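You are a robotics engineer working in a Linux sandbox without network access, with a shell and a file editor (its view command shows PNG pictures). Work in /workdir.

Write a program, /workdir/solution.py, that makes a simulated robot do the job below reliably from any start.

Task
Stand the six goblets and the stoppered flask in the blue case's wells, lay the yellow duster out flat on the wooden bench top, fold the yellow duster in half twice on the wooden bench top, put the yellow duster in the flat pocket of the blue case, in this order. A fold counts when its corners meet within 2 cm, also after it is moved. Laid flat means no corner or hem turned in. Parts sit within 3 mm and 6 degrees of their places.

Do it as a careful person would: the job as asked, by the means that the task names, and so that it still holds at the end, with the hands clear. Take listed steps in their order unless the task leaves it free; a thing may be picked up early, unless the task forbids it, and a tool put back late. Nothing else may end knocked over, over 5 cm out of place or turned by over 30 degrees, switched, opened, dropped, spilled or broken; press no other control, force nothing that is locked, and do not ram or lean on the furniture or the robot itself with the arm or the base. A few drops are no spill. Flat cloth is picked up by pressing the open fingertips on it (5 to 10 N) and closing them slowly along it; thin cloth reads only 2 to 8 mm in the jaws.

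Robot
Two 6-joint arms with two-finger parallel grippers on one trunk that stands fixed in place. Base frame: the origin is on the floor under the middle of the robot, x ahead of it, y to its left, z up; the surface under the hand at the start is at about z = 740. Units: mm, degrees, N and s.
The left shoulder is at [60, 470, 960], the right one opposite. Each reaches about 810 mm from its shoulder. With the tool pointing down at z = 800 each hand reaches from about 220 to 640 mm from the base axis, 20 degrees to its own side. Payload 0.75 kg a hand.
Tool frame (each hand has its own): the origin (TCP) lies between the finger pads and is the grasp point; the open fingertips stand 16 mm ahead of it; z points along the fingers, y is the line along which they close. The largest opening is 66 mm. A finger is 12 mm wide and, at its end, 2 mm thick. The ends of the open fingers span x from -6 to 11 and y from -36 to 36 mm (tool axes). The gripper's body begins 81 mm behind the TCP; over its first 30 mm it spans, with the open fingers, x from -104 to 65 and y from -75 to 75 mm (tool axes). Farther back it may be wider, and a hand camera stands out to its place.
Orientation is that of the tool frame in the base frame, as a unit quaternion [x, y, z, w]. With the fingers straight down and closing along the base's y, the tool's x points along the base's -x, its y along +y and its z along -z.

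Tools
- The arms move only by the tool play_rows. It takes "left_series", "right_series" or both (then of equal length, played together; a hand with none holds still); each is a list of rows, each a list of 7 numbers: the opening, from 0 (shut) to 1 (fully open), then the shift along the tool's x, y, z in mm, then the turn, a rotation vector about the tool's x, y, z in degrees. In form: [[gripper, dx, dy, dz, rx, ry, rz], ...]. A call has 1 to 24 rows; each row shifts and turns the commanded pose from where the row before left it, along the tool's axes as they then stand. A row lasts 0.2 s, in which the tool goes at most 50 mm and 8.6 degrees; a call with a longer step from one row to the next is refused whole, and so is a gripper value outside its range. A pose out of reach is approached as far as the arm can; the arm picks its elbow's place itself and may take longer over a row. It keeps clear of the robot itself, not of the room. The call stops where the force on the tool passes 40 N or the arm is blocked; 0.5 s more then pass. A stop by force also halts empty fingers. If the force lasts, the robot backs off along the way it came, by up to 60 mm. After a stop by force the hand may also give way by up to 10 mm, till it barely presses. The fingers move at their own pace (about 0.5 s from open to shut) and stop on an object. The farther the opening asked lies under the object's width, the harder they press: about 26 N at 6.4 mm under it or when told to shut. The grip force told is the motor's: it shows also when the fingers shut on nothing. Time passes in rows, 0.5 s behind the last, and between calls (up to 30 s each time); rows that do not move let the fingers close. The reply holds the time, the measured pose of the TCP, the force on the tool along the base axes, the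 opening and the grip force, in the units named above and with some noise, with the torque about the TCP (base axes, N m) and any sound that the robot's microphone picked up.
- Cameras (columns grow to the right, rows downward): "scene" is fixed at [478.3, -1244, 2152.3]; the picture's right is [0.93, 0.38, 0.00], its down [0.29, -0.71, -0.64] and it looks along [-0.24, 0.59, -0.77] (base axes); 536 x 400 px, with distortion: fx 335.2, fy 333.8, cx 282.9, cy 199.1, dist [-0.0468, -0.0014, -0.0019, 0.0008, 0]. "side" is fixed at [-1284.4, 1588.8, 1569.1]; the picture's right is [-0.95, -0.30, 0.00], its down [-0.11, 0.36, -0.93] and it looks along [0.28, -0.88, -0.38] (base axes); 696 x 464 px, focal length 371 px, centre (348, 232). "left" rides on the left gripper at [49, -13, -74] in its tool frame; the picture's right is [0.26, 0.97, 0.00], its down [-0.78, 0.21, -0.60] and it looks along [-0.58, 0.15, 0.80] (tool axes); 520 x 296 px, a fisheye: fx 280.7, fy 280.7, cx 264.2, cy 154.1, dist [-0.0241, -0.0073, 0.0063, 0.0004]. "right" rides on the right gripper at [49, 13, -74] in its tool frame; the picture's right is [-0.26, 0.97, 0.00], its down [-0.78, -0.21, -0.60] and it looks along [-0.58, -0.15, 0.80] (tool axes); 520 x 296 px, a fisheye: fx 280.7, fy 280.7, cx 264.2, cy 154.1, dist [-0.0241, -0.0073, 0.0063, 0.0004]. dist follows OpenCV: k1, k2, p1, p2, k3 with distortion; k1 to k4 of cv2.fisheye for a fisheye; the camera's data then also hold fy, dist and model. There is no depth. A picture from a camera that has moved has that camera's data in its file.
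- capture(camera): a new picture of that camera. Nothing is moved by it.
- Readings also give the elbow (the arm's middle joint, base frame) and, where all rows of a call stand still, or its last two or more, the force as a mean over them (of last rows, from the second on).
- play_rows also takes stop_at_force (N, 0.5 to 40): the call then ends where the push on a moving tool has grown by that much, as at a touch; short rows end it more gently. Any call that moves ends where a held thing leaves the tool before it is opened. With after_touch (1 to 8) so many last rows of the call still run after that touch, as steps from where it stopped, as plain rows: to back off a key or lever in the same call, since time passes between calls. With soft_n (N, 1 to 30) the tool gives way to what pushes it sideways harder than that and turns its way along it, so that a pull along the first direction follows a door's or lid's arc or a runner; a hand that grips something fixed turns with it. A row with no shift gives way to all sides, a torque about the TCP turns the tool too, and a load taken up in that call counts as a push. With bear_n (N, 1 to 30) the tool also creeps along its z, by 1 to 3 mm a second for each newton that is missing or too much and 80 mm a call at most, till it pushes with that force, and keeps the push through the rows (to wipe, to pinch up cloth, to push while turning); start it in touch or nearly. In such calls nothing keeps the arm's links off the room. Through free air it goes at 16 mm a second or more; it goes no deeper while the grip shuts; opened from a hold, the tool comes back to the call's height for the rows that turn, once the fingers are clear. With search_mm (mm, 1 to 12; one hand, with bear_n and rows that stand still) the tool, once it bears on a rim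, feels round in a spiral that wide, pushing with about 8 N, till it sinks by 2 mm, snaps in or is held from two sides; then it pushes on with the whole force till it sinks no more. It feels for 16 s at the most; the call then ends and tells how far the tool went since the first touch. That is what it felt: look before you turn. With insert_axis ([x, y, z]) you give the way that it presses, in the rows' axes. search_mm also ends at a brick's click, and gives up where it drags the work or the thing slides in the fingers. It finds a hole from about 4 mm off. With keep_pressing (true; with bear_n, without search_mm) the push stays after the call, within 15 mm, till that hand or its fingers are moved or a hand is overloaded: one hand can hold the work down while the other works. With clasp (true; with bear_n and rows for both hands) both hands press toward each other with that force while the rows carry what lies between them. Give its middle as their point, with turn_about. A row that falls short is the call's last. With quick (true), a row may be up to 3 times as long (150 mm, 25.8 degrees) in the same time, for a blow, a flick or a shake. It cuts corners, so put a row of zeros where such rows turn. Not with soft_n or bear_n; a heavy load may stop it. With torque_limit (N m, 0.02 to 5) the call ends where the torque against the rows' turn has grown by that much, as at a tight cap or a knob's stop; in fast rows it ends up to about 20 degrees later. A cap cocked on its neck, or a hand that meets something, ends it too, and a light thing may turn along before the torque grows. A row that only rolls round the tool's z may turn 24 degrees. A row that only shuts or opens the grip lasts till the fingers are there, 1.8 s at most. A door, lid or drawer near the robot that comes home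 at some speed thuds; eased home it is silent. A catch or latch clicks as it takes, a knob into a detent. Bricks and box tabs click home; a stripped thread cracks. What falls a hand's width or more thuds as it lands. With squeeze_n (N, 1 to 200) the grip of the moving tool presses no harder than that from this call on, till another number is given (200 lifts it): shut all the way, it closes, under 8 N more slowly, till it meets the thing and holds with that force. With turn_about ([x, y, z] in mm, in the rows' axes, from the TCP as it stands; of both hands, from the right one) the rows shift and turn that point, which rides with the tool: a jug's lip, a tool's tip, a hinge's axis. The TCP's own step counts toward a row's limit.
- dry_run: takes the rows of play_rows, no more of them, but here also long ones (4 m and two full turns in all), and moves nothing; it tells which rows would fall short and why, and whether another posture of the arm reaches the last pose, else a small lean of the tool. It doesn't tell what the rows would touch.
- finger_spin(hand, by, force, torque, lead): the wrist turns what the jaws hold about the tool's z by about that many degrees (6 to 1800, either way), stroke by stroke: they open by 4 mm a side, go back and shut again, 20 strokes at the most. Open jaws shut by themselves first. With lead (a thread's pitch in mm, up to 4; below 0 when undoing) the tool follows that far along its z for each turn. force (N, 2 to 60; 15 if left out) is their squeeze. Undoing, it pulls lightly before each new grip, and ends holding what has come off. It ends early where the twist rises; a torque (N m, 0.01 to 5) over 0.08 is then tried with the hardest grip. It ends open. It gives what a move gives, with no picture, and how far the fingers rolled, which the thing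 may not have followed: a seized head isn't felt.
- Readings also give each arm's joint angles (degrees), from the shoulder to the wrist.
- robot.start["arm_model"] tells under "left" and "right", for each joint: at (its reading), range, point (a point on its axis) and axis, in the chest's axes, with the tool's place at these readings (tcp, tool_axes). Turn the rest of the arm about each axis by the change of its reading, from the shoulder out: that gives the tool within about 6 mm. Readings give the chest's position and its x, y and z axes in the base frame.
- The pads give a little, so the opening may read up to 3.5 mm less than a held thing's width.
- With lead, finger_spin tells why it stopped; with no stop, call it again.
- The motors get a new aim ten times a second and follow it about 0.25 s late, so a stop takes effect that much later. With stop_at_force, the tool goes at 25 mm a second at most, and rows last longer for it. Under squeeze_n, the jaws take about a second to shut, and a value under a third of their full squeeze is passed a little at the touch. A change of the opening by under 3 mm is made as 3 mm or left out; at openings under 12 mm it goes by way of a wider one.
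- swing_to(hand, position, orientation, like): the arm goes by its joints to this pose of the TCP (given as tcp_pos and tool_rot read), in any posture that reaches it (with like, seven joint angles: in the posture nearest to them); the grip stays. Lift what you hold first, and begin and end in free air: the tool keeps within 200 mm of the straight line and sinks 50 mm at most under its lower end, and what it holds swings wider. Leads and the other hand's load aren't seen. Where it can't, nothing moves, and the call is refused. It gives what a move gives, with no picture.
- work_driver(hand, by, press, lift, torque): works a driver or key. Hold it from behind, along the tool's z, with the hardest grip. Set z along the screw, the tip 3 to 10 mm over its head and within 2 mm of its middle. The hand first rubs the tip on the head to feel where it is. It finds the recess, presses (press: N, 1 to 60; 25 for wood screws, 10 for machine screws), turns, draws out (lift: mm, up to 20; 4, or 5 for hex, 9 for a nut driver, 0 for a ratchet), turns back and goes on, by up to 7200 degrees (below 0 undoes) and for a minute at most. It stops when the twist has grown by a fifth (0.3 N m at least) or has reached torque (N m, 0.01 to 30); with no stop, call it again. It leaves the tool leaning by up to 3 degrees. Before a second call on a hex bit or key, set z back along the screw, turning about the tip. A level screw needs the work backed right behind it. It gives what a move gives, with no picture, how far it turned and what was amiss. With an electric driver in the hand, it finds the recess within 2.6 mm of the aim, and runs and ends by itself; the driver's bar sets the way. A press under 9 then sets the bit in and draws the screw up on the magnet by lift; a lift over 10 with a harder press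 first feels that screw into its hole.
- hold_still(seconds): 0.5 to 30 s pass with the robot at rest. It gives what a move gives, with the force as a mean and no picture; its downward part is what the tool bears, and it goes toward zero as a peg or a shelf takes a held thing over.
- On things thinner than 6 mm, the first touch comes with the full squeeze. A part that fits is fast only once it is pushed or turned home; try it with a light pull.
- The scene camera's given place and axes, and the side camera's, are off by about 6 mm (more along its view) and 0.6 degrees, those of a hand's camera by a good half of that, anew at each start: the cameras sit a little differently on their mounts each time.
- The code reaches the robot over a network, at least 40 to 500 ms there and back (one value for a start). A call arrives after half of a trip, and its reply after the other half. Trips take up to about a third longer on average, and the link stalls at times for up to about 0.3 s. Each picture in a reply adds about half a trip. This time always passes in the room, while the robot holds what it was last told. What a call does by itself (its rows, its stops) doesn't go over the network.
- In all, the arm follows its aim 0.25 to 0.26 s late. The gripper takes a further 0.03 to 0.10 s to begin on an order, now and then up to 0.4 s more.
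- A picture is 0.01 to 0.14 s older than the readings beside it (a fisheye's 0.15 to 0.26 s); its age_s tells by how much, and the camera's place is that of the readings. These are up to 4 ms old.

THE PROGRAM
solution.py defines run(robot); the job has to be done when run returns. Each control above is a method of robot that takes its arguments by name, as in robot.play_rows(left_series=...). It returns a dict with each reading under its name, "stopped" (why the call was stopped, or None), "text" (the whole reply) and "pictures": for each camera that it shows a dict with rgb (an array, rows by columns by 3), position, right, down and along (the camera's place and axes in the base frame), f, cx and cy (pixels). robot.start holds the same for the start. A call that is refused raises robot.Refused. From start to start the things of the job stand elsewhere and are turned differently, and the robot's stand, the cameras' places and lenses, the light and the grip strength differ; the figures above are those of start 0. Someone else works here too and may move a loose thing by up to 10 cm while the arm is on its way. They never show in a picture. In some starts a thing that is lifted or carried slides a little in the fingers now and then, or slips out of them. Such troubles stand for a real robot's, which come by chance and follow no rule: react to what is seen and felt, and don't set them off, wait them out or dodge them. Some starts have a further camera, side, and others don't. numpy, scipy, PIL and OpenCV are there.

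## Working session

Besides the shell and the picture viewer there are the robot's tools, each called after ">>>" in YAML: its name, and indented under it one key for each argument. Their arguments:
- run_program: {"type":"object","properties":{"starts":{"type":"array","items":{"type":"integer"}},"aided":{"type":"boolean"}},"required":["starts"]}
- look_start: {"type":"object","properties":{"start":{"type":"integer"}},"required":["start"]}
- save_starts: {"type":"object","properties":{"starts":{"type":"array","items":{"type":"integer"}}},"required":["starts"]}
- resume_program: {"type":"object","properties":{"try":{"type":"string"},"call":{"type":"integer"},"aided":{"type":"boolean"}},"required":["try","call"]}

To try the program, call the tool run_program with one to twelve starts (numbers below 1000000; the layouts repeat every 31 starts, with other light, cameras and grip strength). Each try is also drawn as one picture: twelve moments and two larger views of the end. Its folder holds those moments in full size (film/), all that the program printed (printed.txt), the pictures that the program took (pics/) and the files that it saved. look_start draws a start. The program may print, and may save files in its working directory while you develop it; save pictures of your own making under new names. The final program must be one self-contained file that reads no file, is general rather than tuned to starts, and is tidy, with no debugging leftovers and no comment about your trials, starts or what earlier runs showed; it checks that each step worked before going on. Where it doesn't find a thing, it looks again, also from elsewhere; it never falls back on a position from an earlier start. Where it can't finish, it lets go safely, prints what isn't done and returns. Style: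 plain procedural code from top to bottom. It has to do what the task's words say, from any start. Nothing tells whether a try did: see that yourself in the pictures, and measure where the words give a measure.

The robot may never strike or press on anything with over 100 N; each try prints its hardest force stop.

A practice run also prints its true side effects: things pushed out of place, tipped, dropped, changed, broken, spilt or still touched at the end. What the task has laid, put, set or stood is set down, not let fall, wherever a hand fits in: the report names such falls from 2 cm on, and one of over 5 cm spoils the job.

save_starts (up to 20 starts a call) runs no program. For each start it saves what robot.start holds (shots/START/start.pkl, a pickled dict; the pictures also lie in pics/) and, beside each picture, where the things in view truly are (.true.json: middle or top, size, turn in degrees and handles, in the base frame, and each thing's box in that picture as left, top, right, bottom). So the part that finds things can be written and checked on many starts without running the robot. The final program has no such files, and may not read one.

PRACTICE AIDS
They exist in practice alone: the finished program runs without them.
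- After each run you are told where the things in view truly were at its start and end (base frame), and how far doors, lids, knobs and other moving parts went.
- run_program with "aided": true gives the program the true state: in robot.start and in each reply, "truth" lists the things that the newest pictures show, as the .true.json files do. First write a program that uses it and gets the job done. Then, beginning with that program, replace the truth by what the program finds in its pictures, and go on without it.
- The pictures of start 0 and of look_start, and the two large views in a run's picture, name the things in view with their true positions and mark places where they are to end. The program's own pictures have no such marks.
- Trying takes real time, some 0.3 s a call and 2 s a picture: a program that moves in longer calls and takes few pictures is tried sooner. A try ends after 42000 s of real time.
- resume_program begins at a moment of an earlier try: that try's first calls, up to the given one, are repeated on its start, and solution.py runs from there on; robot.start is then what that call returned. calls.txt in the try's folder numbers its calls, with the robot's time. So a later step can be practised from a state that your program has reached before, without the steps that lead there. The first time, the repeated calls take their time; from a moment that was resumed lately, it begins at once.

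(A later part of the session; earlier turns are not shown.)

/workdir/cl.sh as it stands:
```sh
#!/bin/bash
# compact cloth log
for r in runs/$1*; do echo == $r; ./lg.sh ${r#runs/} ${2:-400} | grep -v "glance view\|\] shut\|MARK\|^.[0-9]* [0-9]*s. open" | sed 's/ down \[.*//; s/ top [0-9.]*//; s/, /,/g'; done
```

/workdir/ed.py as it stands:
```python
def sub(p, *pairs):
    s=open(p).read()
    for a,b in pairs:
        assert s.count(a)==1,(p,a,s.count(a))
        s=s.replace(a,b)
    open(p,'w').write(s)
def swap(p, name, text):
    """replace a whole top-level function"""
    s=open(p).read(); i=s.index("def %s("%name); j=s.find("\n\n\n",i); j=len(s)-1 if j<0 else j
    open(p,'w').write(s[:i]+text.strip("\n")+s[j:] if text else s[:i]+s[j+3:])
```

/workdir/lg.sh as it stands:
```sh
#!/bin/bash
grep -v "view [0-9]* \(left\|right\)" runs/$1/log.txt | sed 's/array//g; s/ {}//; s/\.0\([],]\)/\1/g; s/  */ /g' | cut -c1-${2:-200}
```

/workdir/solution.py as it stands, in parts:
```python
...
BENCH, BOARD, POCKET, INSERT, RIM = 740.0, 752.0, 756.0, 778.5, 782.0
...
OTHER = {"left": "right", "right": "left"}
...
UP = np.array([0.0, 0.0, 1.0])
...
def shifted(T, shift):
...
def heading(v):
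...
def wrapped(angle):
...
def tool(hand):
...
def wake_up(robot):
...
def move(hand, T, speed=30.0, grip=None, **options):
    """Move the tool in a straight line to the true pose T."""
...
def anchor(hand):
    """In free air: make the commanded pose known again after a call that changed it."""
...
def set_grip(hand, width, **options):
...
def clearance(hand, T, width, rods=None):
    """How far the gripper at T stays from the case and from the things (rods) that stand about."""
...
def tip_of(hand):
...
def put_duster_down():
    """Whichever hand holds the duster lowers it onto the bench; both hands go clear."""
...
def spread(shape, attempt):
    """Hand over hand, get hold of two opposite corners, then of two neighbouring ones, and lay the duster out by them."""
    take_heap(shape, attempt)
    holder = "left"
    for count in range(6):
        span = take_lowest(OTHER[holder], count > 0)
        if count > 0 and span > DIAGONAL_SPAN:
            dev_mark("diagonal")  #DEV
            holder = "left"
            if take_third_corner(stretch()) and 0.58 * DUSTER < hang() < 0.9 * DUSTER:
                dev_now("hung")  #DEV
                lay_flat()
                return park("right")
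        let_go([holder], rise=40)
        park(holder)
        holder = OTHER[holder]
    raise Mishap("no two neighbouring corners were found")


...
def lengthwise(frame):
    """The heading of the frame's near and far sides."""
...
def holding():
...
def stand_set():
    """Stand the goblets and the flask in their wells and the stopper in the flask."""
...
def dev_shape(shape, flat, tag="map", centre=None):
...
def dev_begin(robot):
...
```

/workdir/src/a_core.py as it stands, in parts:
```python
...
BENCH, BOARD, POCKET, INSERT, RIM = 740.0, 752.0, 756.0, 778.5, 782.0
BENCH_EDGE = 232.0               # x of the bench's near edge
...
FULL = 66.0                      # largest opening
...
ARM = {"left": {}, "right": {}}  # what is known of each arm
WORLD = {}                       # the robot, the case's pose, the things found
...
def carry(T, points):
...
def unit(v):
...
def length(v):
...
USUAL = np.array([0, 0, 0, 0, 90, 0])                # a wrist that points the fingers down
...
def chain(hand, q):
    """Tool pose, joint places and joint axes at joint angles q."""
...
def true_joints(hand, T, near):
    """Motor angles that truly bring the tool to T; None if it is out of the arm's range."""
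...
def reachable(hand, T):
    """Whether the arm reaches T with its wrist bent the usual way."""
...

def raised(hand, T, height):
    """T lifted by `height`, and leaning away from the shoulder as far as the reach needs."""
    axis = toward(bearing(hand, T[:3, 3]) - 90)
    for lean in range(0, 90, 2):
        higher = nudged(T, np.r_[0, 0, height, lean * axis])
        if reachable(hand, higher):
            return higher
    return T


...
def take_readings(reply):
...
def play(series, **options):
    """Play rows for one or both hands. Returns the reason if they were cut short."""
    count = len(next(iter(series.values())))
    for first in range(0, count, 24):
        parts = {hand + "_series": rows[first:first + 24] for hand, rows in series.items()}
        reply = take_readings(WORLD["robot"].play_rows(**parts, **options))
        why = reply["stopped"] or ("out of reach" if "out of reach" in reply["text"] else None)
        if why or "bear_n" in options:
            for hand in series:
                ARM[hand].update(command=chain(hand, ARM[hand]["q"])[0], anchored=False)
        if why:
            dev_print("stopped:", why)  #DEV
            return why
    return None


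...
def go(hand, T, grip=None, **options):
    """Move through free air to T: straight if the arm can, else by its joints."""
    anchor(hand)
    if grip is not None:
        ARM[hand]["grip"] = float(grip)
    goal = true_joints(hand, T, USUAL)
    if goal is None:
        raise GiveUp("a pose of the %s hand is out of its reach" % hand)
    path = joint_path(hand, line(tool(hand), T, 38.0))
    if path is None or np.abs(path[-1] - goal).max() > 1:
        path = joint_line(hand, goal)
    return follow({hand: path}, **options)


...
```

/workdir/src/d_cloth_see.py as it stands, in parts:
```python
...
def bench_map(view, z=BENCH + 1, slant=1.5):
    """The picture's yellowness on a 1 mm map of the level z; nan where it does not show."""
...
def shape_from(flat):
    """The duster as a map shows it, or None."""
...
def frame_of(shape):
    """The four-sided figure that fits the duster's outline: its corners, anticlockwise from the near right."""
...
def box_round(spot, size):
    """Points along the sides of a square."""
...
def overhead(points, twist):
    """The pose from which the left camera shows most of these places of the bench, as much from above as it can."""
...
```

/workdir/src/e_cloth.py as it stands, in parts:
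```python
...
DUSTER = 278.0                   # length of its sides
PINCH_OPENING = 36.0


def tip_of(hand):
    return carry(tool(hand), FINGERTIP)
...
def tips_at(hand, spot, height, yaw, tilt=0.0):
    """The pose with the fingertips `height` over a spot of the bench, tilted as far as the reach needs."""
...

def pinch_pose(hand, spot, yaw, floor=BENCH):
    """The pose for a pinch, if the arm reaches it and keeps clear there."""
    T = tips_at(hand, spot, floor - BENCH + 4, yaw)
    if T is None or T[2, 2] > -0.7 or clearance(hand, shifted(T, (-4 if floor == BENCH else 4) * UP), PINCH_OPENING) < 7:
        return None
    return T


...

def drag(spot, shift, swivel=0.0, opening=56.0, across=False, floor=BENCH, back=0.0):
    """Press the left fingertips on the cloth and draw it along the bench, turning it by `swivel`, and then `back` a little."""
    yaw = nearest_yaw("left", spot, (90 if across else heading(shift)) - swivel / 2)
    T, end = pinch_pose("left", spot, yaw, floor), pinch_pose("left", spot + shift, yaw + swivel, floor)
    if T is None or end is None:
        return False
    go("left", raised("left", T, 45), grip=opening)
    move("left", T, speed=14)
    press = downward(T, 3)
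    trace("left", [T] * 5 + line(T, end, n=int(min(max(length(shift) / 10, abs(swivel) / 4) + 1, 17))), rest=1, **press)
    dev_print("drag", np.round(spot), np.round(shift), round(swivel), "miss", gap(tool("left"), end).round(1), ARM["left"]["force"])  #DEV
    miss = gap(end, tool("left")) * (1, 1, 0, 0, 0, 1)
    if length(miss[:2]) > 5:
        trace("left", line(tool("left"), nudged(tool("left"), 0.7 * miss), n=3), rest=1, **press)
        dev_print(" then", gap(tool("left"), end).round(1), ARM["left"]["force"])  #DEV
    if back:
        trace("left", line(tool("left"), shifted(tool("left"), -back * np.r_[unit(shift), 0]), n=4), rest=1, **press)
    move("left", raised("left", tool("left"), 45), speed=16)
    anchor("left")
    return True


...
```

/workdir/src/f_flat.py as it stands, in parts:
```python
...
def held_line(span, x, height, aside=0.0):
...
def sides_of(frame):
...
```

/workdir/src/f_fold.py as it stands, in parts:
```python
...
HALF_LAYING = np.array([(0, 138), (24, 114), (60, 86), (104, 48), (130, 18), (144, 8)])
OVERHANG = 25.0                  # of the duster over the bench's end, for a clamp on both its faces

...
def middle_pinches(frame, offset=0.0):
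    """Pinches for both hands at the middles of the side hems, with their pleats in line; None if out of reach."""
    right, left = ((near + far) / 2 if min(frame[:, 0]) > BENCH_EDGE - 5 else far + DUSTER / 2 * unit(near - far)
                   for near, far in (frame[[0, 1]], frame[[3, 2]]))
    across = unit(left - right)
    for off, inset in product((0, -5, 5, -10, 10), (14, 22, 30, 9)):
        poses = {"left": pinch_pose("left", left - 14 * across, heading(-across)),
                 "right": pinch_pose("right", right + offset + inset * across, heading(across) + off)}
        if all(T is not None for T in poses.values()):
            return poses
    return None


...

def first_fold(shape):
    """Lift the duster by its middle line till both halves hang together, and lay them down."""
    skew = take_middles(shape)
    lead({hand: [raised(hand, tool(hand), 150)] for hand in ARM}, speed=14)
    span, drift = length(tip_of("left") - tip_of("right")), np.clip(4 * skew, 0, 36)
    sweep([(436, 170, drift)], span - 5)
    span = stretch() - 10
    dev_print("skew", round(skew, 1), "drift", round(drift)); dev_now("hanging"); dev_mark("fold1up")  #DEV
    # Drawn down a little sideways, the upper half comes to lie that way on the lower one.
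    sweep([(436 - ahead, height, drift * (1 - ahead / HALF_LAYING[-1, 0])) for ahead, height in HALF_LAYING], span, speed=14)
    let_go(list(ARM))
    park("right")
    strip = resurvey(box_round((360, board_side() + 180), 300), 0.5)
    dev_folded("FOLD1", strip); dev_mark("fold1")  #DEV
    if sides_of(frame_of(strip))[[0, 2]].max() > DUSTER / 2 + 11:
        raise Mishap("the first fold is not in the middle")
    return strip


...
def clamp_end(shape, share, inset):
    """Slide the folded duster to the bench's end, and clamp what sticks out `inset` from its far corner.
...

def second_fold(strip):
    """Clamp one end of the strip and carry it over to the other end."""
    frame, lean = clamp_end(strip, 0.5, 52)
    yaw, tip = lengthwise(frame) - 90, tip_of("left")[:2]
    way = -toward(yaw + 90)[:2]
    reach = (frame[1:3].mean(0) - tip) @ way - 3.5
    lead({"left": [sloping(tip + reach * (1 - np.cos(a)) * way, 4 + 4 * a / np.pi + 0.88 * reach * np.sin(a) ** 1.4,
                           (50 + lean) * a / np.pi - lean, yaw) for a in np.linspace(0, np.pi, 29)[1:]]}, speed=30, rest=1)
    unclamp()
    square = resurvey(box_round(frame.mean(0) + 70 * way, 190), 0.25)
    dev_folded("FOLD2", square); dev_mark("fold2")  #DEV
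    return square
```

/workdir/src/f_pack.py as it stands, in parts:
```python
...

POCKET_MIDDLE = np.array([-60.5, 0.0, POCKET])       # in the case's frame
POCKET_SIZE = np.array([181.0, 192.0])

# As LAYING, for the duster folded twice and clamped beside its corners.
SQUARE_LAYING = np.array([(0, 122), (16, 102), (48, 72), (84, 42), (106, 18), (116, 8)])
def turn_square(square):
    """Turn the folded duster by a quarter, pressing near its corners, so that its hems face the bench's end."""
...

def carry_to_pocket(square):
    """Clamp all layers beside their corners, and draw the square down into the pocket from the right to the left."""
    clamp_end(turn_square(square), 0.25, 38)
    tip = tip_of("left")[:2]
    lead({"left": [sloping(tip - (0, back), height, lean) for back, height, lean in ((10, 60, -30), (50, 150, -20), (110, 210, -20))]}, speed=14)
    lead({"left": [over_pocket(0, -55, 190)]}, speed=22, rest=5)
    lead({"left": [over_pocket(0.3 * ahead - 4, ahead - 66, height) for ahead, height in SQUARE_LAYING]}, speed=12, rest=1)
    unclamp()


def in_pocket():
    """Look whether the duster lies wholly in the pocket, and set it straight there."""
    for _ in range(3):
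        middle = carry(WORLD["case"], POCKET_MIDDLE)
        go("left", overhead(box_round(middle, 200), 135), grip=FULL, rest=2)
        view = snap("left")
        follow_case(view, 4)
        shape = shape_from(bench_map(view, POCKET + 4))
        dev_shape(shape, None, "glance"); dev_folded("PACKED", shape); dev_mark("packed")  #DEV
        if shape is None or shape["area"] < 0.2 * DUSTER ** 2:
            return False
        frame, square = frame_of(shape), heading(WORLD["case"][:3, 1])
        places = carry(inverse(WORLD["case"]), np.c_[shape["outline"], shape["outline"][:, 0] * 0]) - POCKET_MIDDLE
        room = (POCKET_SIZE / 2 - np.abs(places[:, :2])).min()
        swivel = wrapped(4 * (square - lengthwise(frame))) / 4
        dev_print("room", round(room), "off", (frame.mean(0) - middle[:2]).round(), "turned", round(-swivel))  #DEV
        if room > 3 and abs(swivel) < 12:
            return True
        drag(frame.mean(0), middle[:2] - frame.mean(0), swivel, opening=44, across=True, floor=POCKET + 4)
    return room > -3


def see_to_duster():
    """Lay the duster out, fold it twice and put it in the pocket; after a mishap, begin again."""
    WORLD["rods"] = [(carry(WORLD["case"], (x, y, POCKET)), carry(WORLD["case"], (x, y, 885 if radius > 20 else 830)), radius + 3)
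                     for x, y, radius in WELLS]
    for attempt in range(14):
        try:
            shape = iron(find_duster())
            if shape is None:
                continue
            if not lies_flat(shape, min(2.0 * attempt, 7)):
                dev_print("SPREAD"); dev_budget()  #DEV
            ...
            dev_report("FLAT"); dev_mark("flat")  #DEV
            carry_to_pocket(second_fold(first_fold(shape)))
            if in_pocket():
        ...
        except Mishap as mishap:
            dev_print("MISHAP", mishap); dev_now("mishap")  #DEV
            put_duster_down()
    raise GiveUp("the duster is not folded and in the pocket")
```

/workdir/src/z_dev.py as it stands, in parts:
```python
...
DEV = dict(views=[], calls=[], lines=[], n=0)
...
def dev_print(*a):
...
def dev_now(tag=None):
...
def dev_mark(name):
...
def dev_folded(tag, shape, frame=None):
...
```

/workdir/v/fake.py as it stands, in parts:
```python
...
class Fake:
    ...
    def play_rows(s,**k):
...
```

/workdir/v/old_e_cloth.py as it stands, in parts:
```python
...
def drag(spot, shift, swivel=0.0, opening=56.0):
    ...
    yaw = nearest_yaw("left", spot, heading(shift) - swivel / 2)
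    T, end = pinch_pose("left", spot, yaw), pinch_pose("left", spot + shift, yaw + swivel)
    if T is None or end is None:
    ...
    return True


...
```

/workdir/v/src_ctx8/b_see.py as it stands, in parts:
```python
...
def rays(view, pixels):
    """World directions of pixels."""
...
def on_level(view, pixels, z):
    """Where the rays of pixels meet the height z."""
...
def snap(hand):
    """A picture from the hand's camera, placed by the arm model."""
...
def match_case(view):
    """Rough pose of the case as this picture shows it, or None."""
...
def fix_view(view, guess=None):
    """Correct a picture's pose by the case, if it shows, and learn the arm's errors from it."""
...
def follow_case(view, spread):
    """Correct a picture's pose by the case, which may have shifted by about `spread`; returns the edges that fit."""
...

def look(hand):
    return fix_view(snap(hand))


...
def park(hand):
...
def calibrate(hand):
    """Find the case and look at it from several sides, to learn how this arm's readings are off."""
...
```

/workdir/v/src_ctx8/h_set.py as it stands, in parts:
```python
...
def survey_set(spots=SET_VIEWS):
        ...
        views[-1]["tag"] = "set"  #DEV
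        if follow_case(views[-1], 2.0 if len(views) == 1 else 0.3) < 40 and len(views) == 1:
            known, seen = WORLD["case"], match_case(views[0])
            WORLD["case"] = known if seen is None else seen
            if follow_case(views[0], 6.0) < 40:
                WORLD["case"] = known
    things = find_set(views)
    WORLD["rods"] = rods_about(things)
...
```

```bash
cd /workdir && grep -h "FOLD1\|FOLD2\|PACKED\|turned area\|at end area" runs/05[4-9]*/log.txt runs/06*/log.txt runs/070*/log.txt | sed 's/\.0//g; s/, /,/g' | cut -c1-210; sed -n '/^def dev_folded/,/^def /p' src/z_dev.py; grep -n "next(" src/[a-s]_*.py | cut -c1-170; cat src/c_room.py | sed -n 1,80p
```

```text
[152 376s] FOLD1 area 41416 sides [144,281,153,276] dents [1,6,6,10] open 0.53 corners [[416,421,747],[378,416,741],[416,145,741],[427,144,744]] APART [11,39]
[182 458s] at end area 41416 sides [139,259,159,287] dents [47,45,300,332] open 0.52 corners [[434,734,723],[396,730,722],[419,463,741],[430,462,744]] APART [11,38]
[259 548s] FOLD1 area 40683 sides [143,282,144,280] dents [1,4,8,1] open 0.51 corners [[409,312,741],[420,308,741],[417,33,742],[415,38,741]] APART [5,12]
[289 613s] at end area 40683 sides [141,274,142,282] dents [40,42,313,322] open 0.50 corners [[423,628,736],[435,624,736],[425,350,742],[424,355,741]] APART [5,13]
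[301 638s] FOLD2 area 20767 sides [148,146,141,138] dents [1,6,4,3] open 0.26 corners [[418,348,744],[429,348,743],[426,349,742],[424,354,741]] APART [3,5,8,8,9,11]
[309 656s] turned area 20335 sides [138,144,145,140] dents [5,1,5,3] open 0.26 corners [[446,576,744],[448,586,743],[446,583,742],[442,581,741]] APART [4,5,7,7,8,10]
[327 686s] at end area 20335 sides [140,143,146,141] dents [7,6,46,38] open 0.26 corners [[449,621,744],[450,631,742],[449,628,739],[444,626,738]] APART [4,5,9,9,9,10]
[342 731s] PACKED area 19438 sides [138,137,139,140] dents [4,1,3,4] open 0.26 corners [[446,-53,761],[448,-43,761],[447,-45,759],[444,-45,758]] APART [3,3,5,8,9,10]
[326 677s] FOLD1 area 41721 sides [157,279,138,282] dents [4,7,2,1] open 0.52 corners [[411,395,741],[420,401,742],[431,129,746],[400,124,741]] APART [11,32]
[366 762s] at end area 41721 sides [155,267,141,289] dents [55,54,319,342] open 0.53 corners [[423,723,730],[432,728,729],[431,461,746],[400,455,741]] APART [10,32]
[387 805s] at end area 39974 sides [155,261,139,276] dents [1,1,10,4] open 0.50 corners [[426,722,715],[435,725,712],[432,472,746],[401,466,741]] APART [10,32]
[407 845s] at end area 37654 sides [156,248,140,260] dents [5,6,13,5] open 0.48 corners [[426,717,701],[433,719,697],[438,483,745],[407,477,741]] APART [8,32]
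[309 646s] FOLD1 area 41806 sides [155,278,141,282] dents [5,7,3,0] open 0.52 corners [[408,399,741],[422,405,741],[433,135,746],[401,127,741]] APART [15,34]
[348 729s] at end area 41806 sides [154,266,143,290] dents [54,52,316,343] open 0.51 corners [[420,722,722],[434,726,720],[433,463,746],[401,456,741]] APART [15,33]
[315 660s] FOLD1 area 41234 sides [156,275,142,274] dents [2,7,3,1] open 0.53 corners [[407,390,741],[419,399,741],[433,129,744],[401,149,741]] APART [16,38]
[328 677s] FOLD1 area 40610 sides [146,279,141,280] dents [1,6,3,2] open 0.51 corners [[414,382,741],[423,381,742],[383,112,745],[361,112,741]] APART [9,22]
def dev_folded(tag, shape, frame=None):
    if shape is None: return dev_print(tag, "no shape")
    frame = frame_of(shape) if frame is None else frame
    c = dev_cloth(); t = dev_truth("yellow duster")[0] if c is not None else None
    text = ""
    if c is not None:
        d = {(i, j): length(c[i] - c[j]) for i in range(4) for j in range(i)}
        text = "open %.2f corners %s" % (t["lies_open"], c.round().astype(int).tolist())
        text += " APART %s" % sorted(round(v) for v in d.values() if v < 100)
    dev_print(tag, "area", round(shape["area"]), "sides", sides_of(frame).round().astype(int).tolist(), "dents", dents_of(shape, frame).round().astype(int).tolist(), text)


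def dev_budget():
src/a_core.py:338:    count = len(next(iter(series.values())))
src/a_core.py:356:    for k in range(len(next(iter(paths.values())))):
src/d_cloth_see.py:185:        go(hand, next(T for T in poses if reachable(hand, T)), grip=FULL, rest=3)
src/e_cloth.py:231:    holder = next((hand for hand in ARM if holds_cloth(hand)), "left")
src/f_flat.py:147:    start = next(x for x in range(540, 400, -4) if all(held_line(span, x, h)["right"] is not None for h in (300, 258)))
src/f_fold.py:40:    go("right", next(T for T in poses if reachable("right", T)), grip=FULL, rest=2)
src/f_fold.py:132:    return next((T for T in poses if reachable("left", shifted(T, (0, 45, 0)))), poses[-1])
src/h_set.py:179:        T = next((T for T in poses if ease(T) > -4), poses[-1])
src/h_set.py:278:        flask = next(other["T"] for other in others if other["kind"] == "flask")


# ---------------------------------------------------------------- keeping clear

FINGERTIP = np.array([4.0, 0.0, TIP])
PLATE = (-250, -610, 770), (178, 610, 845)       # what the arms stand on, with the room that they keep from it


def box_shell(low, high, step=9.0):
    axes = [np.linspace(a, b, int(np.ceil((b - a) / step)) + 1) for a, b in zip(low, high)]
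    grid = np.stack(np.meshgrid(*axes, indexing="ij"), -1).reshape(-1, 3)
    return grid[np.any((grid == low) | (grid == high), axis=1)]


def gripper_body(hand):
    """Points on the rail, the camera, the bracket opposite it and the wrist, in the tool frame."""
    camera_y = -13 * SIDE[hand]
    return np.vstack([box_shell((-36, -76, -100), (26, 76, -76), 12),
                      box_shell((20, camera_y - 13, -98), (65, camera_y + 13, -73)),
                      box_shell((-110, -24, -140), (-36, 24, -92), 13),
                      box_shell((-38, -22, -225), (20, 22, -100), 22)])


BODY = {hand: gripper_body(hand) for hand in SIDE}


def finger_points(width):
    """Points on both fingers at an opening, in the tool frame."""
    points = []
    for back in (0, 4, 8, 13, 19, 26, 34, 43, 53, 64, 76, 90):
        for x in np.linspace(max(-0.44 * back, -31), min(8 + 0.25 * back, 27), 3 if back < 15 else 5):
            for y in (0.06 * back, min(2 + 0.38 * back, 27)):
                points += [(x, s * (width / 2 + y), TIP - back) for s in (-1, 1)]
    return np.array(points)


def box_distance(points, low, high):
    out = np.maximum(np.subtract(low, points), np.subtract(points, high))
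    return np.linalg.norm(np.maximum(out, 0), axis=-1) + np.minimum(out.max(-1), 0)


def rod_distance(points, a, b, radius):
    """Distance from a cylinder with the axis from a to b."""
    axis, offset = unit(np.subtract(b, a)), points - np.asarray(a)
    along = offset @ axis
    out = np.stack([np.linalg.norm(offset - along[:, None] * axis, axis=1) - radius,
                    np.maximum(-along, along - length(np.subtract(b, a)))], 1)
    return np.linalg.norm(np.maximum(out, 0), axis=1) + np.minimum(out.max(1), 0)


def case_distance(points):
    """Distance from the case's walls and insert, from the board and from the room behind it where the leaflet leans."""
    p, b = (carry(inverse(WORLD[frame]), points) for frame in ("case", "board"))
    boxes = [((-155, -100, 700), (155, 100, POCKET)), ((30, -100, 700), (155, 100, INSERT)),
             ((-155, -100, 700), (-151, 100, RIM)), ((151, -100, 700), (155, 100, RIM)),
             ((-155, -100, 700), (155, -96, RIM)), ((-155, 96, 700), (155, 100, RIM))]
    board = box_distance(b, (-165, -293, 700), (165, 107, BOARD))
    leaflet = np.maximum(200 + 0.45 * (b[:, 2] - BENCH) - b[:, 0], np.abs(b[:, 1] + 93) - 225)
    return np.min([box_distance(p, low, high) for low, high in boxes] + [board, leaflet], axis=0)


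def clearance(hand, T, width, rods=None):
    """How far the gripper at T stays from the case and from the things (rods) that stand about."""
    body = carry(T, BODY[hand])
    points = np.vstack([carry(T, finger_points(width)), body])
    low = points[points[:, 2] < 960]
    room = body[:, 2].min() - BENCH
    if len(low):
        room = min([room, case_distance(low).min(), box_distance(low, *PLATE).min()]
                   + [rod_distance(low, *rod).min() for rod in (WORLD.get("rods", []) if rods is None else rods)])
    return float(room)


def hands_apart(hand, T):
    """How far the open gripper at T stays from the other one."""
    other = OTHER[hand]
    return cdist(carry(T, np.vstack([finger_points(FULL), BODY[hand]])),
                 carry(tool(other), np.vstack([finger_points(ARM[other]["width"]), BODY[other]]))).min()
```

```bash
cd /workdir && cp -r src v/src_071 && sed -i 's/\bMishap\b/Trouble/g; s/\bGiveUp\b/Trouble/g' src/*.py && python3 - <<'EOF'
from ed import sub, swap
sub('src/a_core.py', ('''class Trouble(Exception):
    """The job cannot go on."""


class Trouble(Exception):
    """A step with the duster has not worked, and it has to be spread out anew."""
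''', '''class Trouble(Exception):
    """A step has not worked."""
'''),
('''        reply = take_readings(WORLD["robot"].play_rows(**parts, **options))
''', '''        try:
            reply = take_readings(WORLD["robot"].play_rows(**parts, **options))
        except WORLD["robot"].Refused as refusal:
            for hand in series:
                ARM[hand].update(command=chain(hand, ARM[hand]["q"])[0], anchored=False)
            raise Trouble("a move was refused (%s)" % refusal) from refusal
'''),
('''    goal = true_joints(hand, T, USUAL)
    if goal is None:
        raise Trouble("a pose of''', '''    goal = None if T is None else true_joints(hand, T, USUAL)
    if goal is None:
        raise Trouble("a pose of'''),
('''def raised(hand''', '''def first_reachable(hand, poses):
    return next((T for T in poses if reachable(hand, T)), None)


def raised(hand'''))
sub('src/d_cloth_see.py', ('next(T for T in poses if reachable(hand, T))', 'first_reachable(hand, poses)'))
sub('src/f_flat.py', ('start = next(x for x in range(540, 400, -4) if all(held_line(span, x, h)["right"] is not None for h in (300, 258)))',
  'start = next((x for x in range(540, 400, -4) if all(held_line(span, x, h)["right"] is not None for h in (300, 258))), 400)'))
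sub('src/f_fold.py', ('next(T for T in poses if reachable("right", T))', 'first_reachable("right", poses)'),
('''    right, left = ((near + far) / 2 if min(frame[:, 0]) > BENCH_EDGE - 5 else far + DUSTER / 2 * unit(near - far)
                   for near, far in (frame[[0, 1]], frame[[3, 2]]))
''', '''    right, left = (far + (length(near - far) if near[0] > BENCH_EDGE - 5 else DUSTER) * UPPER_SHARE * unit(near - far)
                   for near, far in (frame[[0, 1]], frame[[3, 2]]))
'''),
('''OVERHANG = 25.0 ''', '''UPPER_SHARE = 0.486              # of the duster for the far half, which comes to lie on top and so reaches farther
OVERHANG = 25.0 '''),
('def first_fold(shape):', 'def first_fold(shape, slack):'),
('''    if sides_of(frame_of(strip))[[0, 2]].max() > DUSTER / 2 + 11:
        raise Trouble("the first fold is not in the middle")
''', '''    if np.any(sides_of(frame_of(strip)) > np.tile([DUSTER / 2 + 6, DUSTER + 14], 2) + slack):
        raise Trouble("the corners do not meet after the first fold")
'''),
('def second_fold(strip):', 'def second_fold(strip, slack):'),
('''    dev_folded("FOLD2", square); dev_mark("fold2")  #DEV
''', '''    dev_folded("FOLD2", square); dev_mark("fold2")  #DEV
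    if sides_of(frame_of(square)).max() > DUSTER / 2 + 14 + slack:
        raise Trouble("the corners do not meet after the second fold")
'''))
sub('src/b_see.py', ('''def look(hand):
    return fix_view(snap(hand))
''', '''def refind_case(view):
    """As follow_case, after a time in which the case may have been moved far."""
    known = WORLD["case"]
    if follow_case(view, 2.0) < 40:
        known, seen = WORLD["case"], match_case(view)
        WORLD["case"] = known if seen is None else seen
        if follow_case(view, 6.0) < 40:
            WORLD["case"] = known
'''.replace('    known = WORLD["case"]\n    if', '    if')))
sub('src/h_set.py', ('''        if follow_case(views[-1], 2.0 if len(views) == 1 else 0.3) < 40 and len(views) == 1:
            known, seen = WORLD["case"], match_case(views[0])
            WORLD["case"] = known if seen is None else seen
            if follow_case(views[0], 6.0) < 40:
                WORLD["case"] = known
''', '''        if len(views) == 1:
            refind_case(views[0])
        else:
            follow_case(views[-1], 0.3)
'''))
sub('src/f_pack.py', ('''    clamp_end(turn_square(square), 0.25, 38)
''', '''    look_into_pocket()
    clamp_end(turn_square(square), 0.25, 38)
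'''),
('''def carry_to_pocket(square):''', '''def look_into_pocket():
    go("left", overhead(box_round(carry(WORLD["case"], POCKET_MIDDLE), 200), 135), grip=FULL, rest=2)
    view = snap("left")
    refind_case(view)
    return shape_from(bench_map(view, POCKET + 4))


def carry_to_pocket(square):'''),
('''        middle = carry(WORLD["case"], POCKET_MIDDLE)
        go("left", overhead(box_round(middle, 200), 135), grip=FULL, rest=2)
        view = snap("left")
        follow_case(view, 4)
        shape = shape_from(bench_map(view, POCKET + 4))
''', '''        shape, middle = look_into_pocket(), carry(WORLD["case"], POCKET_MIDDLE)
'''),
('carry_to_pocket(second_fold(first_fold(shape)))', 'slack = 0.4 * attempt\n            carry_to_pocket(second_fold(first_fold(shape, slack), slack))'))
sub('src/z_dev.py', ('raise Trouble("dev budget")', 'raise SystemError("dev budget")'))
EOF
sed -n '/^def on_level/,/^def sample/p' src/b_see.py; sed -n '/^def wake_up/,/^def lag_scale/p' src/a_core.py; sed -n '/^def run(robot)/,$p' src/z_dev.py | head -30; cat build.sh; grep -n "def find_set" -A32 src/g_set_see.py
```

```text
def on_level(view, pixels, z):
    """Where the rays of pixels meet the height z."""
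    d, eye = rays(view, pixels), view["T"][:3, 3]
    return eye + d * ((z - eye[2]) / np.minimum(d[..., 2], -1e-3))[..., None]


def sample(image, pixels, outside=0.0):
def wake_up(robot):
    WORLD.clear()
    WORLD.update({"robot": robot, "misses": [], "seated": [], "in vain": []})
    take_readings(robot.start)
    for hand, arm in ARM.items():
        s = SIDE[hand]
        arm.update(errors=np.zeros(22), prior_mean=np.zeros(22), prior=np.diag(ERROR_SPREAD ** -2.0),
                   doubt=np.diag(ERROR_SPREAD ** 2), sightings=[], grip=FULL, anchored=False,
                   command=read_pose(robot.start, hand),
                   lag=np.array([[0.15, -0.02, -0.15, 0.15, 0.15, 0.15],
                                 [-0.15, -0.22, -1.0, -0.15, -0.15, -0.15]]))
        arm["mount"] = inverse(arm["command"]) @ told_camera(robot.start["pictures"][hand])


def lag_scale(hand, q):
def run(robot):
    t = time.time()
    try:
        main(Spy(robot))
    except Exception:
        dev_print(" | ".join(l.strip() for l in traceback.format_exc().splitlines() if "File" in l or ":" in l[:25])[-330:]); print(traceback.format_exc()[-80:])
    dev_print("real time", round(time.time() - t))
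    dev_save()


def dev_draw(shape, flat, views, truth=None, centre=None):
    c = np.rint(centre if centre is not None else (shape["middle"] if shape else np.array([450, 250])))
    G = level_grid(c[0] - 200, c[0] + 200, c[1] - 200, c[1] + 200, BENCH + 1, 1.0)[::-1, ::-1]
    im = np.zeros((400, 400, 3), np.float32); done = np.zeros((400, 400), bool)
    for v in views:
        v.setdefault("image", v["rgb"].astype(np.float32))
        px = project(v, G); ok = sample((~ARM[v["hand"]]["fingers"]).astype(np.float32), px) > 0.99
        im[ok & ~done] = sample(v["image"], px)[ok & ~done]; done |= ok
    im = im.astype(np.uint8).copy()
    P = lambda p: (int(round(c[1] + 199 - p[1])), int(round(c[0] + 199 - p[0])))
    if shape:
        for p, d in zip(shape["outline"][::3], shape["doubtful"][::3]): cv2.circle(im, P(p), 0, (255, 0, 0) if d else (0, 0, 255), -1)
    if truth is not None:
        for i, p in enumerate(truth):
            cv2.circle(im, P(p), 4, (0, 160, 0) if p[2] < 745 else (255, 0, 0), 1); cv2.putText(im, str(i), (P(p)[0] + 4, P(p)[1] - 4), 0, 0.4, (0, 110, 0), 1)
    return im


def dev_shape(shape, flat, tag="map", centre=None):
    views = [v for v in DEV["views"][DEV.get("mapped", 0):] if not v.get("board") and v["width"] > 60 and v["T"][2, 3] > 950][-5:] if tag == "map" else DEV["views"][-1:]
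#!/bin/bash
# build.sh TESTFILE [MARK.pkl ...] : development build (the mark that fits robot.start is used)
cd /workdir; cat src/[a-s]_*.py src/z_dev.py src/t_lib.py src/$1.py > solution.py; shift
if [ -n "$1" ]; then echo "RESUME = []" >> solution.py; fi
for m in "$@"; do echo "RESUME.append('$(base64 -w0 $m)')" >> solution.py; python3 -c "import pickle;print('$m call',pickle.load(open('$m','rb'))[0])"; done
python3 -c "import solution"
291:def find_set(views):
292-    """All things of the set that these pictures show."""
293-    things = [thing for kind, well in PLACES for thing in found_at(views, kind, well, well_pose(well))]
294-    for flask in [thing for thing in things if thing["kind"] == "flask"]:
295-        things += found_at(views, "stopper", "mouth", flask["T"] @ PLUGGED)
296-    leave_out(views, things)
297-    things += find_standing(views)
298-    kinds = [thing["kind"] for thing in things]
299-    missing = ["goblet"] * (6 - kinds.count("goblet")) + ["stopper"] * (1 - kinds.count("stopper"))
300-    return things + (find_resting(views, missing) if missing else [])
```

```bash
cd /workdir && cat > src/i_run.py <<'EOF'


# ---------------------------------------------------------------- the job

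def get_ready(robot):
    """Let each arm learn its errors from the case, with the other one out of its way."""
    wake_up(robot)
    for hand in ("right", "left"):
        park(OTHER[hand])
        calibrate(hand)
    park("left")


def let_go_safely():
    """Set down whatever is still held, and take both hands clear."""
    if ARM["right"]["grip"] == 0 and holding():
        anchor("right")
        move("right", raised("right", tool("right"), BENCH + 5 - tip_of("right")[2]), speed=8, stop_at_force=14)
        set_grip("right", 46)
    put_duster_down()


def run(robot):
    undone = ["the goblets and the stoppered flask are not all in their wells", "the duster is not folded and in the pocket"]
    try:
        get_ready(robot)
        stand_set()
        undone.pop(0)
        see_to_duster()
        print("The job is done.")
    except Trouble as trouble:
        print("Stopped, because %s. Not done: %s." % (trouble, "; ".join(undone)))
        dev_print("STOPPED", trouble)  #DEV
    try:
        let_go_safely()
    except Trouble as trouble:
        print("The hands are not both clear: %s." % trouble)
        dev_print("NOT CLEAR", trouble)  #DEV
EOF
python3 - <<'EOF'
from ed import sub, swap
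sub('src/z_dev.py', ('def run(robot):\n    t = time.time()', 'JOB = run\n\n\ndef run(robot):\n    t = time.time()'))
sub('src/b_see.py', ('''def on_level(view, pixels, z):
    """Where the rays of pixels meet the height z."""
    d, eye = rays(view, pixels), view["T"][:3, 3]
    return eye + d * ((z - eye[2]) / np.minimum(d[..., 2], -1e-3))[..., None]


''', ''))
sub('src/f_pack.py', ('''    for attempt in range(14):
''', '''    park("right")
    for attempt in range(14):
'''),
('''            dev_print("MISHAP", mishap); dev_now("mishap")  #DEV
''', '''            print("The duster is begun again: %s." % trouble)
            dev_print("MISHAP", trouble); dev_now("mishap")  #DEV
'''), ('except Trouble as mishap:', 'except Trouble as trouble:'),
('raise Trouble("the duster is not folded and in the pocket")', 'raise Trouble("the duster has been begun too often")'))
EOF
cat > src/t_full.py <<'EOF'


def main(robot):
    DEV["budget"] = 3
    JOB(robot)
    dev_now("END")
EOF
./build.sh t_fold runs/071_start3/mark_diagonal.pkl; python3 names.py solution.py; tail -1 runs/071_start3/calls.txt
```

```text
runs/071_start3/mark_diagonal.pkl call 394
unused: ['JOB', 'gripper_body']
twice: {'run'}
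380 913.5 s capture
```

>>> resume_program:
  try: "071_start3"
  call: 380
  aided: true

```text
start 3: the program ran to its end; ended at 1337 s after 172 calls; force stops 0; side effects: none; picture: runs/072_start3/film.png
truly, at the start (base frame, mm): small goblet middle [522.0, -309.0, 782.0], turned 81.0 degrees; small goblet middle [310.0, -241.0, 782.0], turned -147.0 degrees; small goblet middle [375.0, -161.0, 782.0], turned -26.0 degrees; small goblet middle [423.0, -244.0, 782.0], turned -159.0 degrees; small goblet middle [484.0, -172.0, 782.0], turned -30.0 degrees; small goblet middle [450.0, -302.0, 782.0], turned -76.0 degrees; engraved flask middle [555.0, -175.0, 805.0], turned -90.0 degrees; flask stopper middle [511.0, -257.0, 771.0], turned 36.0 degrees; yellow duster middle [518.0, 335.0, 757.0], its own corners [[425.0, 293.0, 741.0], [437.0, 372.0, 741.0], [604.0, 340.0, 741.0], [515.0, 242.0, 741.0]], 29% lying open; wooden bench top top [630.0, 110.0, 740.0], turned 90.0 degrees; flat pocket of the blue case top [384.0, -17.0, 756.0], turned 90.0 degrees; goblet set board middle [445.0, -110.0, 753.0], turned -90.0 degrees; blue presentation case middle [445.0, -17.0, 767.0], turned -90.0 degrees
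truly, at the end (base frame, mm): small goblet middle [522.0, -309.0, 782.0], turned 81.0 degrees; small goblet middle [310.0, -241.0, 782.0], turned -147.0 degrees; small goblet middle [375.0, -161.0, 782.0], turned -26.0 degrees; small goblet middle [423.0, -244.0, 782.0], turned -159.0 degrees; small goblet middle [484.0, -172.0, 782.0], turned -30.0 degrees; small goblet middle [450.0, -302.0, 782.0], turned -76.0 degrees; engraved flask middle [555.0, -175.0, 805.0], turned -90.0 degrees; flask stopper middle [511.0, -257.0, 771.0], turned 36.0 degrees; yellow duster middle [395.0, -11.0, 766.0], its own corners [[439.0, 57.0, 762.0], [446.0, 62.0, 762.0], [439.0, 58.0, 760.0], [442.0, 59.0, 758.0]], 21% lying open; wooden bench top top [630.0, 110.0, 740.0], turned 90.0 degrees; flat pocket of the blue case top [385.0, -17.0, 756.0], turned 90.0 degrees; blue presentation case middle [445.0, -17.0, 767.0], turned -90.0 degrees; goblet set board middle [445.0, -110.0, 753.0], turned -90.0 degrees
truly, parts that move: brown carton left bottom flap turns from 90 (shut) to 0 (open) degrees: 0 at the start, 0 to 0 on the way, 0 at the end; brown carton front bottom flap turns from 90 (shut) to 0 (open) degrees: 0 at the start, 0 to 0 on the way, 0 at the end
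                        ^^^^^^^^^^^^^^^^^^^^^^^^^^^^^^^
SystemError: dev budget
```

```bash
cd /workdir && ./cl.sh 072 | cut -c1-200 | grep -v "map view\| then "
```

```text
== runs/072_start3
[402 930s] flat? 70493 sides [261. 271. 268. 270.] dents [16.8 8.6 3. 4.8] hollow 16.4 doubt 0
[402 930s] lack 30 at [-148. -129.]
[405 939s] drag [439. 285.] [80. 45.] 0 miss [ 2.9 -6. -5.4 -0.8 -0.4 -0.1] [-11. 2.1 7.5]
[410 949s] ironed open 0.97 corners [[290,420,741],[561,393,741],[517,126,743],[255,156,741]] sides [272,270,264,266,371,387]
[410 949s] flat? 75922 sides [274. 276. 276. 273.] dents [2.7 7.6 5.4 1.6] hollow 5.6 doubt 0
[410 949s] lack 12 at [ 121. -155.]
[413 958s] drag [349. 367.] [-24. 44.] 0 miss [ 7.7 -6.4 -4.5 -0.8 -1.7 0.5] [ 6.6 -5.5 12. ]
[418 967s] ironed open 0.95 corners [[280,463,741],[546,412,741],[490,154,744],[229,198,741]] sides [271,265,264,269,374,383]
[418 967s] flat? 74946 sides [268. 269. 276. 276.] dents [0.6 5.6 4.2 2.7] hollow 3.3 doubt 0
[418 967s] flat? 74946 sides [268. 269. 276. 276.] dents [0.6 5.6 4.2 2.7] hollow 3.3 doubt 0
[418 967s] FLAT open 0.95 corners [[280,463,741],[546,412,741],[490,154,744],[229,198,741]] sides [271,265,264,269,374,383]
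[419 969s] frame [[222,195],[486,150],[541,414],[270,467]] goal [354. 266.] 86
[422 978s] drag [295. 230.] [-17. -50.] 7 miss [ 4.3 0.4 -4.9 -0.2 -0.3 -0.3] [-2.4 7.3 8.5]
[429 995s] right sees [[-0,1],[-1,0]] [-2.6 -2. ]
[429 995s] frame [[217,142],[499,144],[502,417],[220,419]] goal [354. 266.] 86
[434 1004s] pinch right [366. 149. 744.] yaw 80 tilt 34
[439 1018s] pinch left [366. 404. 744.] yaw -91 tilt 0
[442 1025s] width 1.7
[445 1036s] width 1.9
[446 1036s] pinched open 0.87 corners [[256,415,741],[493,411,741],[484,139,742],[245,142,741]] sides [237,272,239,273,358,366]
[449 1046s] stretch [ 2.8 18.4 -0.6] span 267 [(1.7,([ 2.6,-1.9,1. ])),(2.1,([-2.5,-2.3,3.1]))]
[451 1048s] skew 3.3 drift 13
[452 1048s] hanging open 0.09 corners [[447,416,790],[459,418,789],[447,151,783],[433,147,778]] sides [12,267,15,270,265,272]
[460 1071s] FOLD1 area 39925 sides [140,280,144,276] dents [2,9,4,2] open 0.50 corners [[410,406,742],[419,408,744],[414,137,744],[415,132,741]] APART [6,9]
[463 1076s] bench end 715 0.28873885 [ 402. 525. 1316.] board says 706.547038825423
[466 1086s] felt [386.9 710.8 712.5] seen 715.0 [ 6.2 8.6 -6.2]
[467 1088s] to end [ 0. 324.] -1 size 278
[471 1100s] drag [348. 358.] [ -1. 170.] -1 miss [ 3.6 0.9 -4.2 -0.1 -0.2 -0.2] [-7.4 -2.3 7.4]
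[476 1111s] to end [ 0. 160.] 4 size 278
[479 1120s] drag [349. 523.] [ 4. 119.] 4 miss [ 2.5 -0.6 -3.2 0.2 0.1 -0.4] [-5. -4.3 5.8]
[487 1145s] to end [ 0. 48.] 4 size 278
[490 1154s] drag [361. 635.] [ 4. 47.] 4 miss [ 6.9 -1.5 -2.8 -0. -0.7 0.3] [-5.2 -6.6 8.2]
[497 1164s] to end [ 0. -7.] 4 size 278
[500 1172s] drag [355. 510.] [17. -8.] 4 miss [ 1.6 -0.3 -4.4 -0.2 -0.4 0.8] [-9. -0.5 9.3]
[506 1180s] to end [ 0. -6.] 3 size 278
[509 1188s] drag [359. 508.] [11. -6.] 3 miss [ 0.9 2.8 -4.2 0.1 -0.2 0.7] [-8.2 -0.3 9.3]
[515 1197s] to end [ 0. -3.] -1 size 278
[515 1197s] at end area 39925 sides [139,278,144,278] dents [50,57,329,326] open 0.47 corners [[436,722,717],[444,724,718],[440,466,744],[440,462,741]] APART [5,8]
[519 1210s] clamp tip [389.7 709.3 742.3] 2.9 [ -7.9 -10.5 11.1] [389. 712. 741. -89. 48. -90.]
[520 1210s] clamped open 0.47 corners [[431,724,742],[436,733,746],[441,472,744],[441,466,741]] sides [11,261,7,258,252,267]
[527 1227s] FOLD2 area 20153 sides [141,140,143,140] dents [1,1,4,3] open 0.27 corners [[440,473,750],[445,465,744],[440,473,742],[441,467,741]] APART [5,6,8,10,11,11]
[531 1238s] case 18 fits 345 moved [-3.2 -0.6 0.2] camera [ 0.3 0.1 0.7 -0.1 -0.2 0. ]
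[535 1257s] drag [404. 509.] [ 1. 151.] 90 miss [ 2.4 -1.6 -2.3 0.2 -0.1 -0.8] [-5.9 -6.2 7.7]
[539 1263s] turned area 20281 sides [141,142,141,143] dents [3,2,1,4] open 0.26 corners [[446,688,749],[454,693,745],[447,688,742],[452,689,741]] APART [5,6,7,9,10,10]
[539 1263s] to end [ 0. 38.] 0 size 142
[542 1271s] drag [379. 644.] [-0. 38.] 0 miss [ 2.7 -1.1 -2. -0.2 -0.2 0.4] [-6.6 -6.4 4.6]
[546 1276s] to end [0. 5.] 1 size 142
[546 1276s] at end area 20281 sides [141,141,141,143] dents [2,2,32,35] open 0.26 corners [[444,723,750],[455,726,741],[447,722,740],[452,722,738]] APART [5,6,9,10,14,15]
[550 1288s] clamp tip [411.6 709.7 745.1] 3.4 [ -8.4 -11. 10. ] [411. 712. 741. -91. 44. -90.]
[551 1288s] clamped open 0.26 corners [[448,722,761],[454,729,760],[448,722,757],[452,723,753]] sides [9,10,6,9,4,9]
[561 1326s] case 21 fits 343 moved [-3.7 -0.8 0.2] camera [ 0. 0. 1. -0.1 -0.2 0. ]
[561 1326s] PACKED area 15412 sides [112,138,108,138] dents [6,2,2,1] open 0.21 corners [[437,53,762],[444,58,762],[437,54,760],[440,55,758]] APART [2,4,5,6,8,9]
[566 1336s] flat? 14287 sides [123. 130. 106. 121.] dents [6.5 3.2 6.2 3.3] hollow 4.3 doubt 0
[566 1336s] SPREAD
[566 1336s] File "solution.py",line 2730,in run | File "solution.py",line 2796,in main | File "solution.py",line 1847,in see_to_duster | File "solution.py",line 2783,in dev_budget | SystemError: dev b
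[566 1336s] real time 870
```

```bash
cd /workdir; grep MARK runs/072_start3/log.txt; tail -3 runs/072_start3/calls.txt; python3 up.py 072_start3 4 0.75 17,20,21,22
```

```text
[419 969s] MARK flat call 419
[430 997s] MARK placed call 430
[453 1050s] MARK fold1up call 453
[461 1073s] MARK fold1 call 461
[516 1199s] MARK atend2 call 516
[528 1229s] MARK fold2 call 528
[547 1278s] MARK atend4 call 547
[562 1328s] MARK packed call 562
550 1331.9 s capture
551 1336.0 s play_rows
552 1336.5 s capture
```

View /workdir/v/a.png

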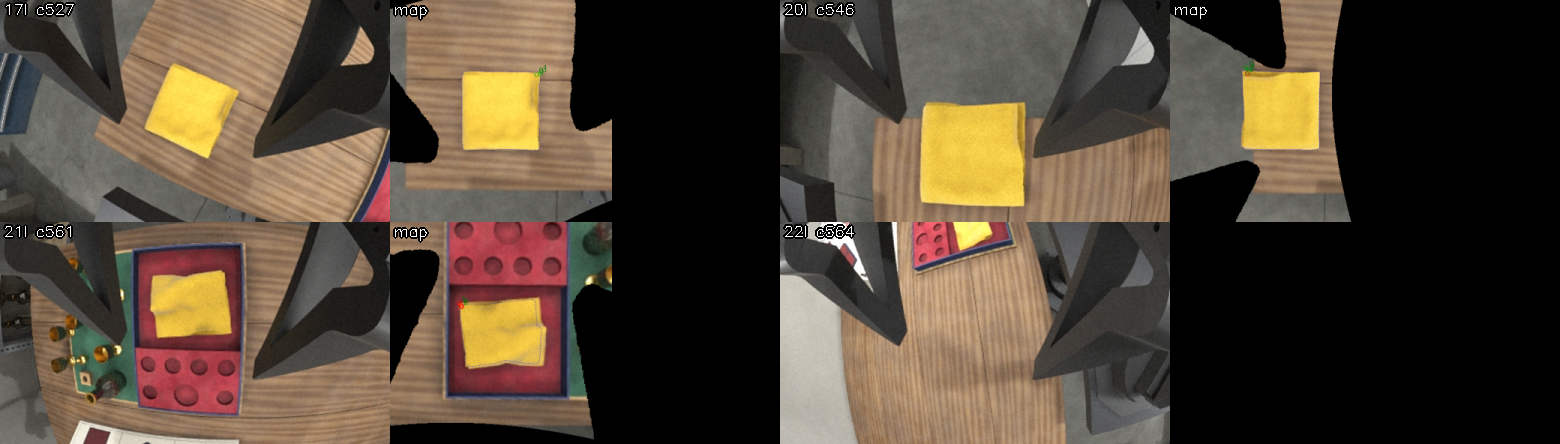

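```bash
cd /workdir && python3 - <<'EOF'
from ed import sub, swap
sub('src/f_pack.py', ('''POCKET_MIDDLE = np.array([-60.5, 0.0, POCKET])       # in the case's frame
POCKET_SIZE = np.array([181.0, 192.0])

''', ''))
sub('src/e_cloth.py', ('''PINCH_OPENING = 36.0
''', '''PINCH_OPENING = 36.0
POCKET_MIDDLE = np.array([-60.5, 0.0, POCKET])       # in the case's frame
POCKET_SIZE = np.array([181.0, 192.0])
'''),
('''def pinch_pose(hand, spot, yaw, floor=BENCH):
    """The pose for a pinch, if the arm reaches it and keeps clear there."""
    T = tips_at(hand, spot, floor - BENCH + 4, yaw)
    if T is None or T[2, 2] > -0.7 or clearance(hand, shifted(T, (-4 if floor == BENCH else 4) * UP), PINCH_OPENING) < 7:
''', '''def pocket_places(points):
    """Places as they lie from the pocket's middle, along the case's axes."""
    return (points - carry(WORLD["case"], POCKET_MIDDLE)[:2]) @ WORLD["case"][:2, :2]


def pinch_pose(hand, spot, yaw):
    """The pose for a pinch, on the bench or in the pocket, if the arm reaches it and keeps clear there."""
    packed = np.all(np.abs(pocket_places(spot)) < POCKET_SIZE / 2)
    T = tips_at(hand, spot, POCKET + 8 - BENCH if packed else 4, yaw)
    if T is None or T[2, 2] > -0.7 or clearance(hand, shifted(T, (4 if packed else -4) * UP), PINCH_OPENING) < 7:
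'''),
('across=False, floor=BENCH, back=0.0', 'across=False, back=0.0'),
('pinch_pose("left", spot, yaw, floor), pinch_pose("left", spot + shift, yaw + swivel, floor)', 'pinch_pose("left", spot, yaw), pinch_pose("left", spot + shift, yaw + swivel)'))
swap('src/f_pack.py', 'in_pocket', '''def in_pocket():
    """Look whether the duster lies wholly in the pocket; set it straight there, and draw out a pleat that it has."""
    for attempt in range(5):
        shape, axes = look_into_pocket(), WORLD["case"][:2, :2]
        dev_shape(shape, None, "glance"); dev_folded("PACKED", shape); dev_mark("packed")  #DEV
        if shape is None or shape["area"] < 0.13 * DUSTER ** 2:
            return False
        frame, places = frame_of(shape), pocket_places(shape["outline"])
        room, off = (POCKET_SIZE / 2 - np.abs(places)).min(), axes @ pocket_places(frame.mean(0))
        swivel, smooth = wrapped(4 * (heading(axes[:, 1]) - lengthwise(frame))) / 4, shape["area"] > 0.228 * DUSTER ** 2
        dev_print("room", round(room), "off", off.round(), "turned", round(-swivel))  #DEV
        if attempt == 4 or room > 3 and abs(swivel) < 12 and smooth:
            break
        if smooth or room < 12:
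            drag(frame.mean(0), -off, swivel, opening=44, across=True)
        else:
            k = np.ptp(places, axis=0).argmin()
            stroke = min(DUSTER / 2 + 6 - np.ptp(places[:, k]), places[:, k].min() + POCKET_SIZE[k] / 2 - 6)
            drag(frame.mean(0) - (np.ptp(places[:, k]) / 2 - 22) * axes[:, k], -stroke * axes[:, k])
    return room > -3 and shape["area"] > 0.18 * DUSTER ** 2
''')
EOF
cat src/t_pack.py; cat > src/t_pack.py <<'EOF'


def main(robot):
    dev_begin(robot)
    dev_print("in pocket", in_pocket())
EOF
./build.sh t_pack runs/072_start3/mark_packed.pkl; python3 names.py solution.py; sed -n '546,549p' runs/072_start3/calls.txt
```

```text
def main(robot):
    dev_begin(robot)
    frame = WORLD["frame"]
    if not clamp_end(frame, 42): return
    carry_to_pocket(33)
    shape = survey(box_round(carry(WORLD["case"], POCKET_MIDDLE), 200)); dev_report("packed")
    dev_print("frame", frame_of(shape).round().tolist(), carry(WORLD["case"], POCKET_MIDDLE).round()); dev_mark("packed")
runs/072_start3/mark_packed.pkl call 562
unused: ['JOB', 'gripper_body']
twice: {'run'}
546 1325.6 s play_rows
547 1326.1 s capture
548 1327.6 s play_rows
549 1331.4 s play_rows
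```

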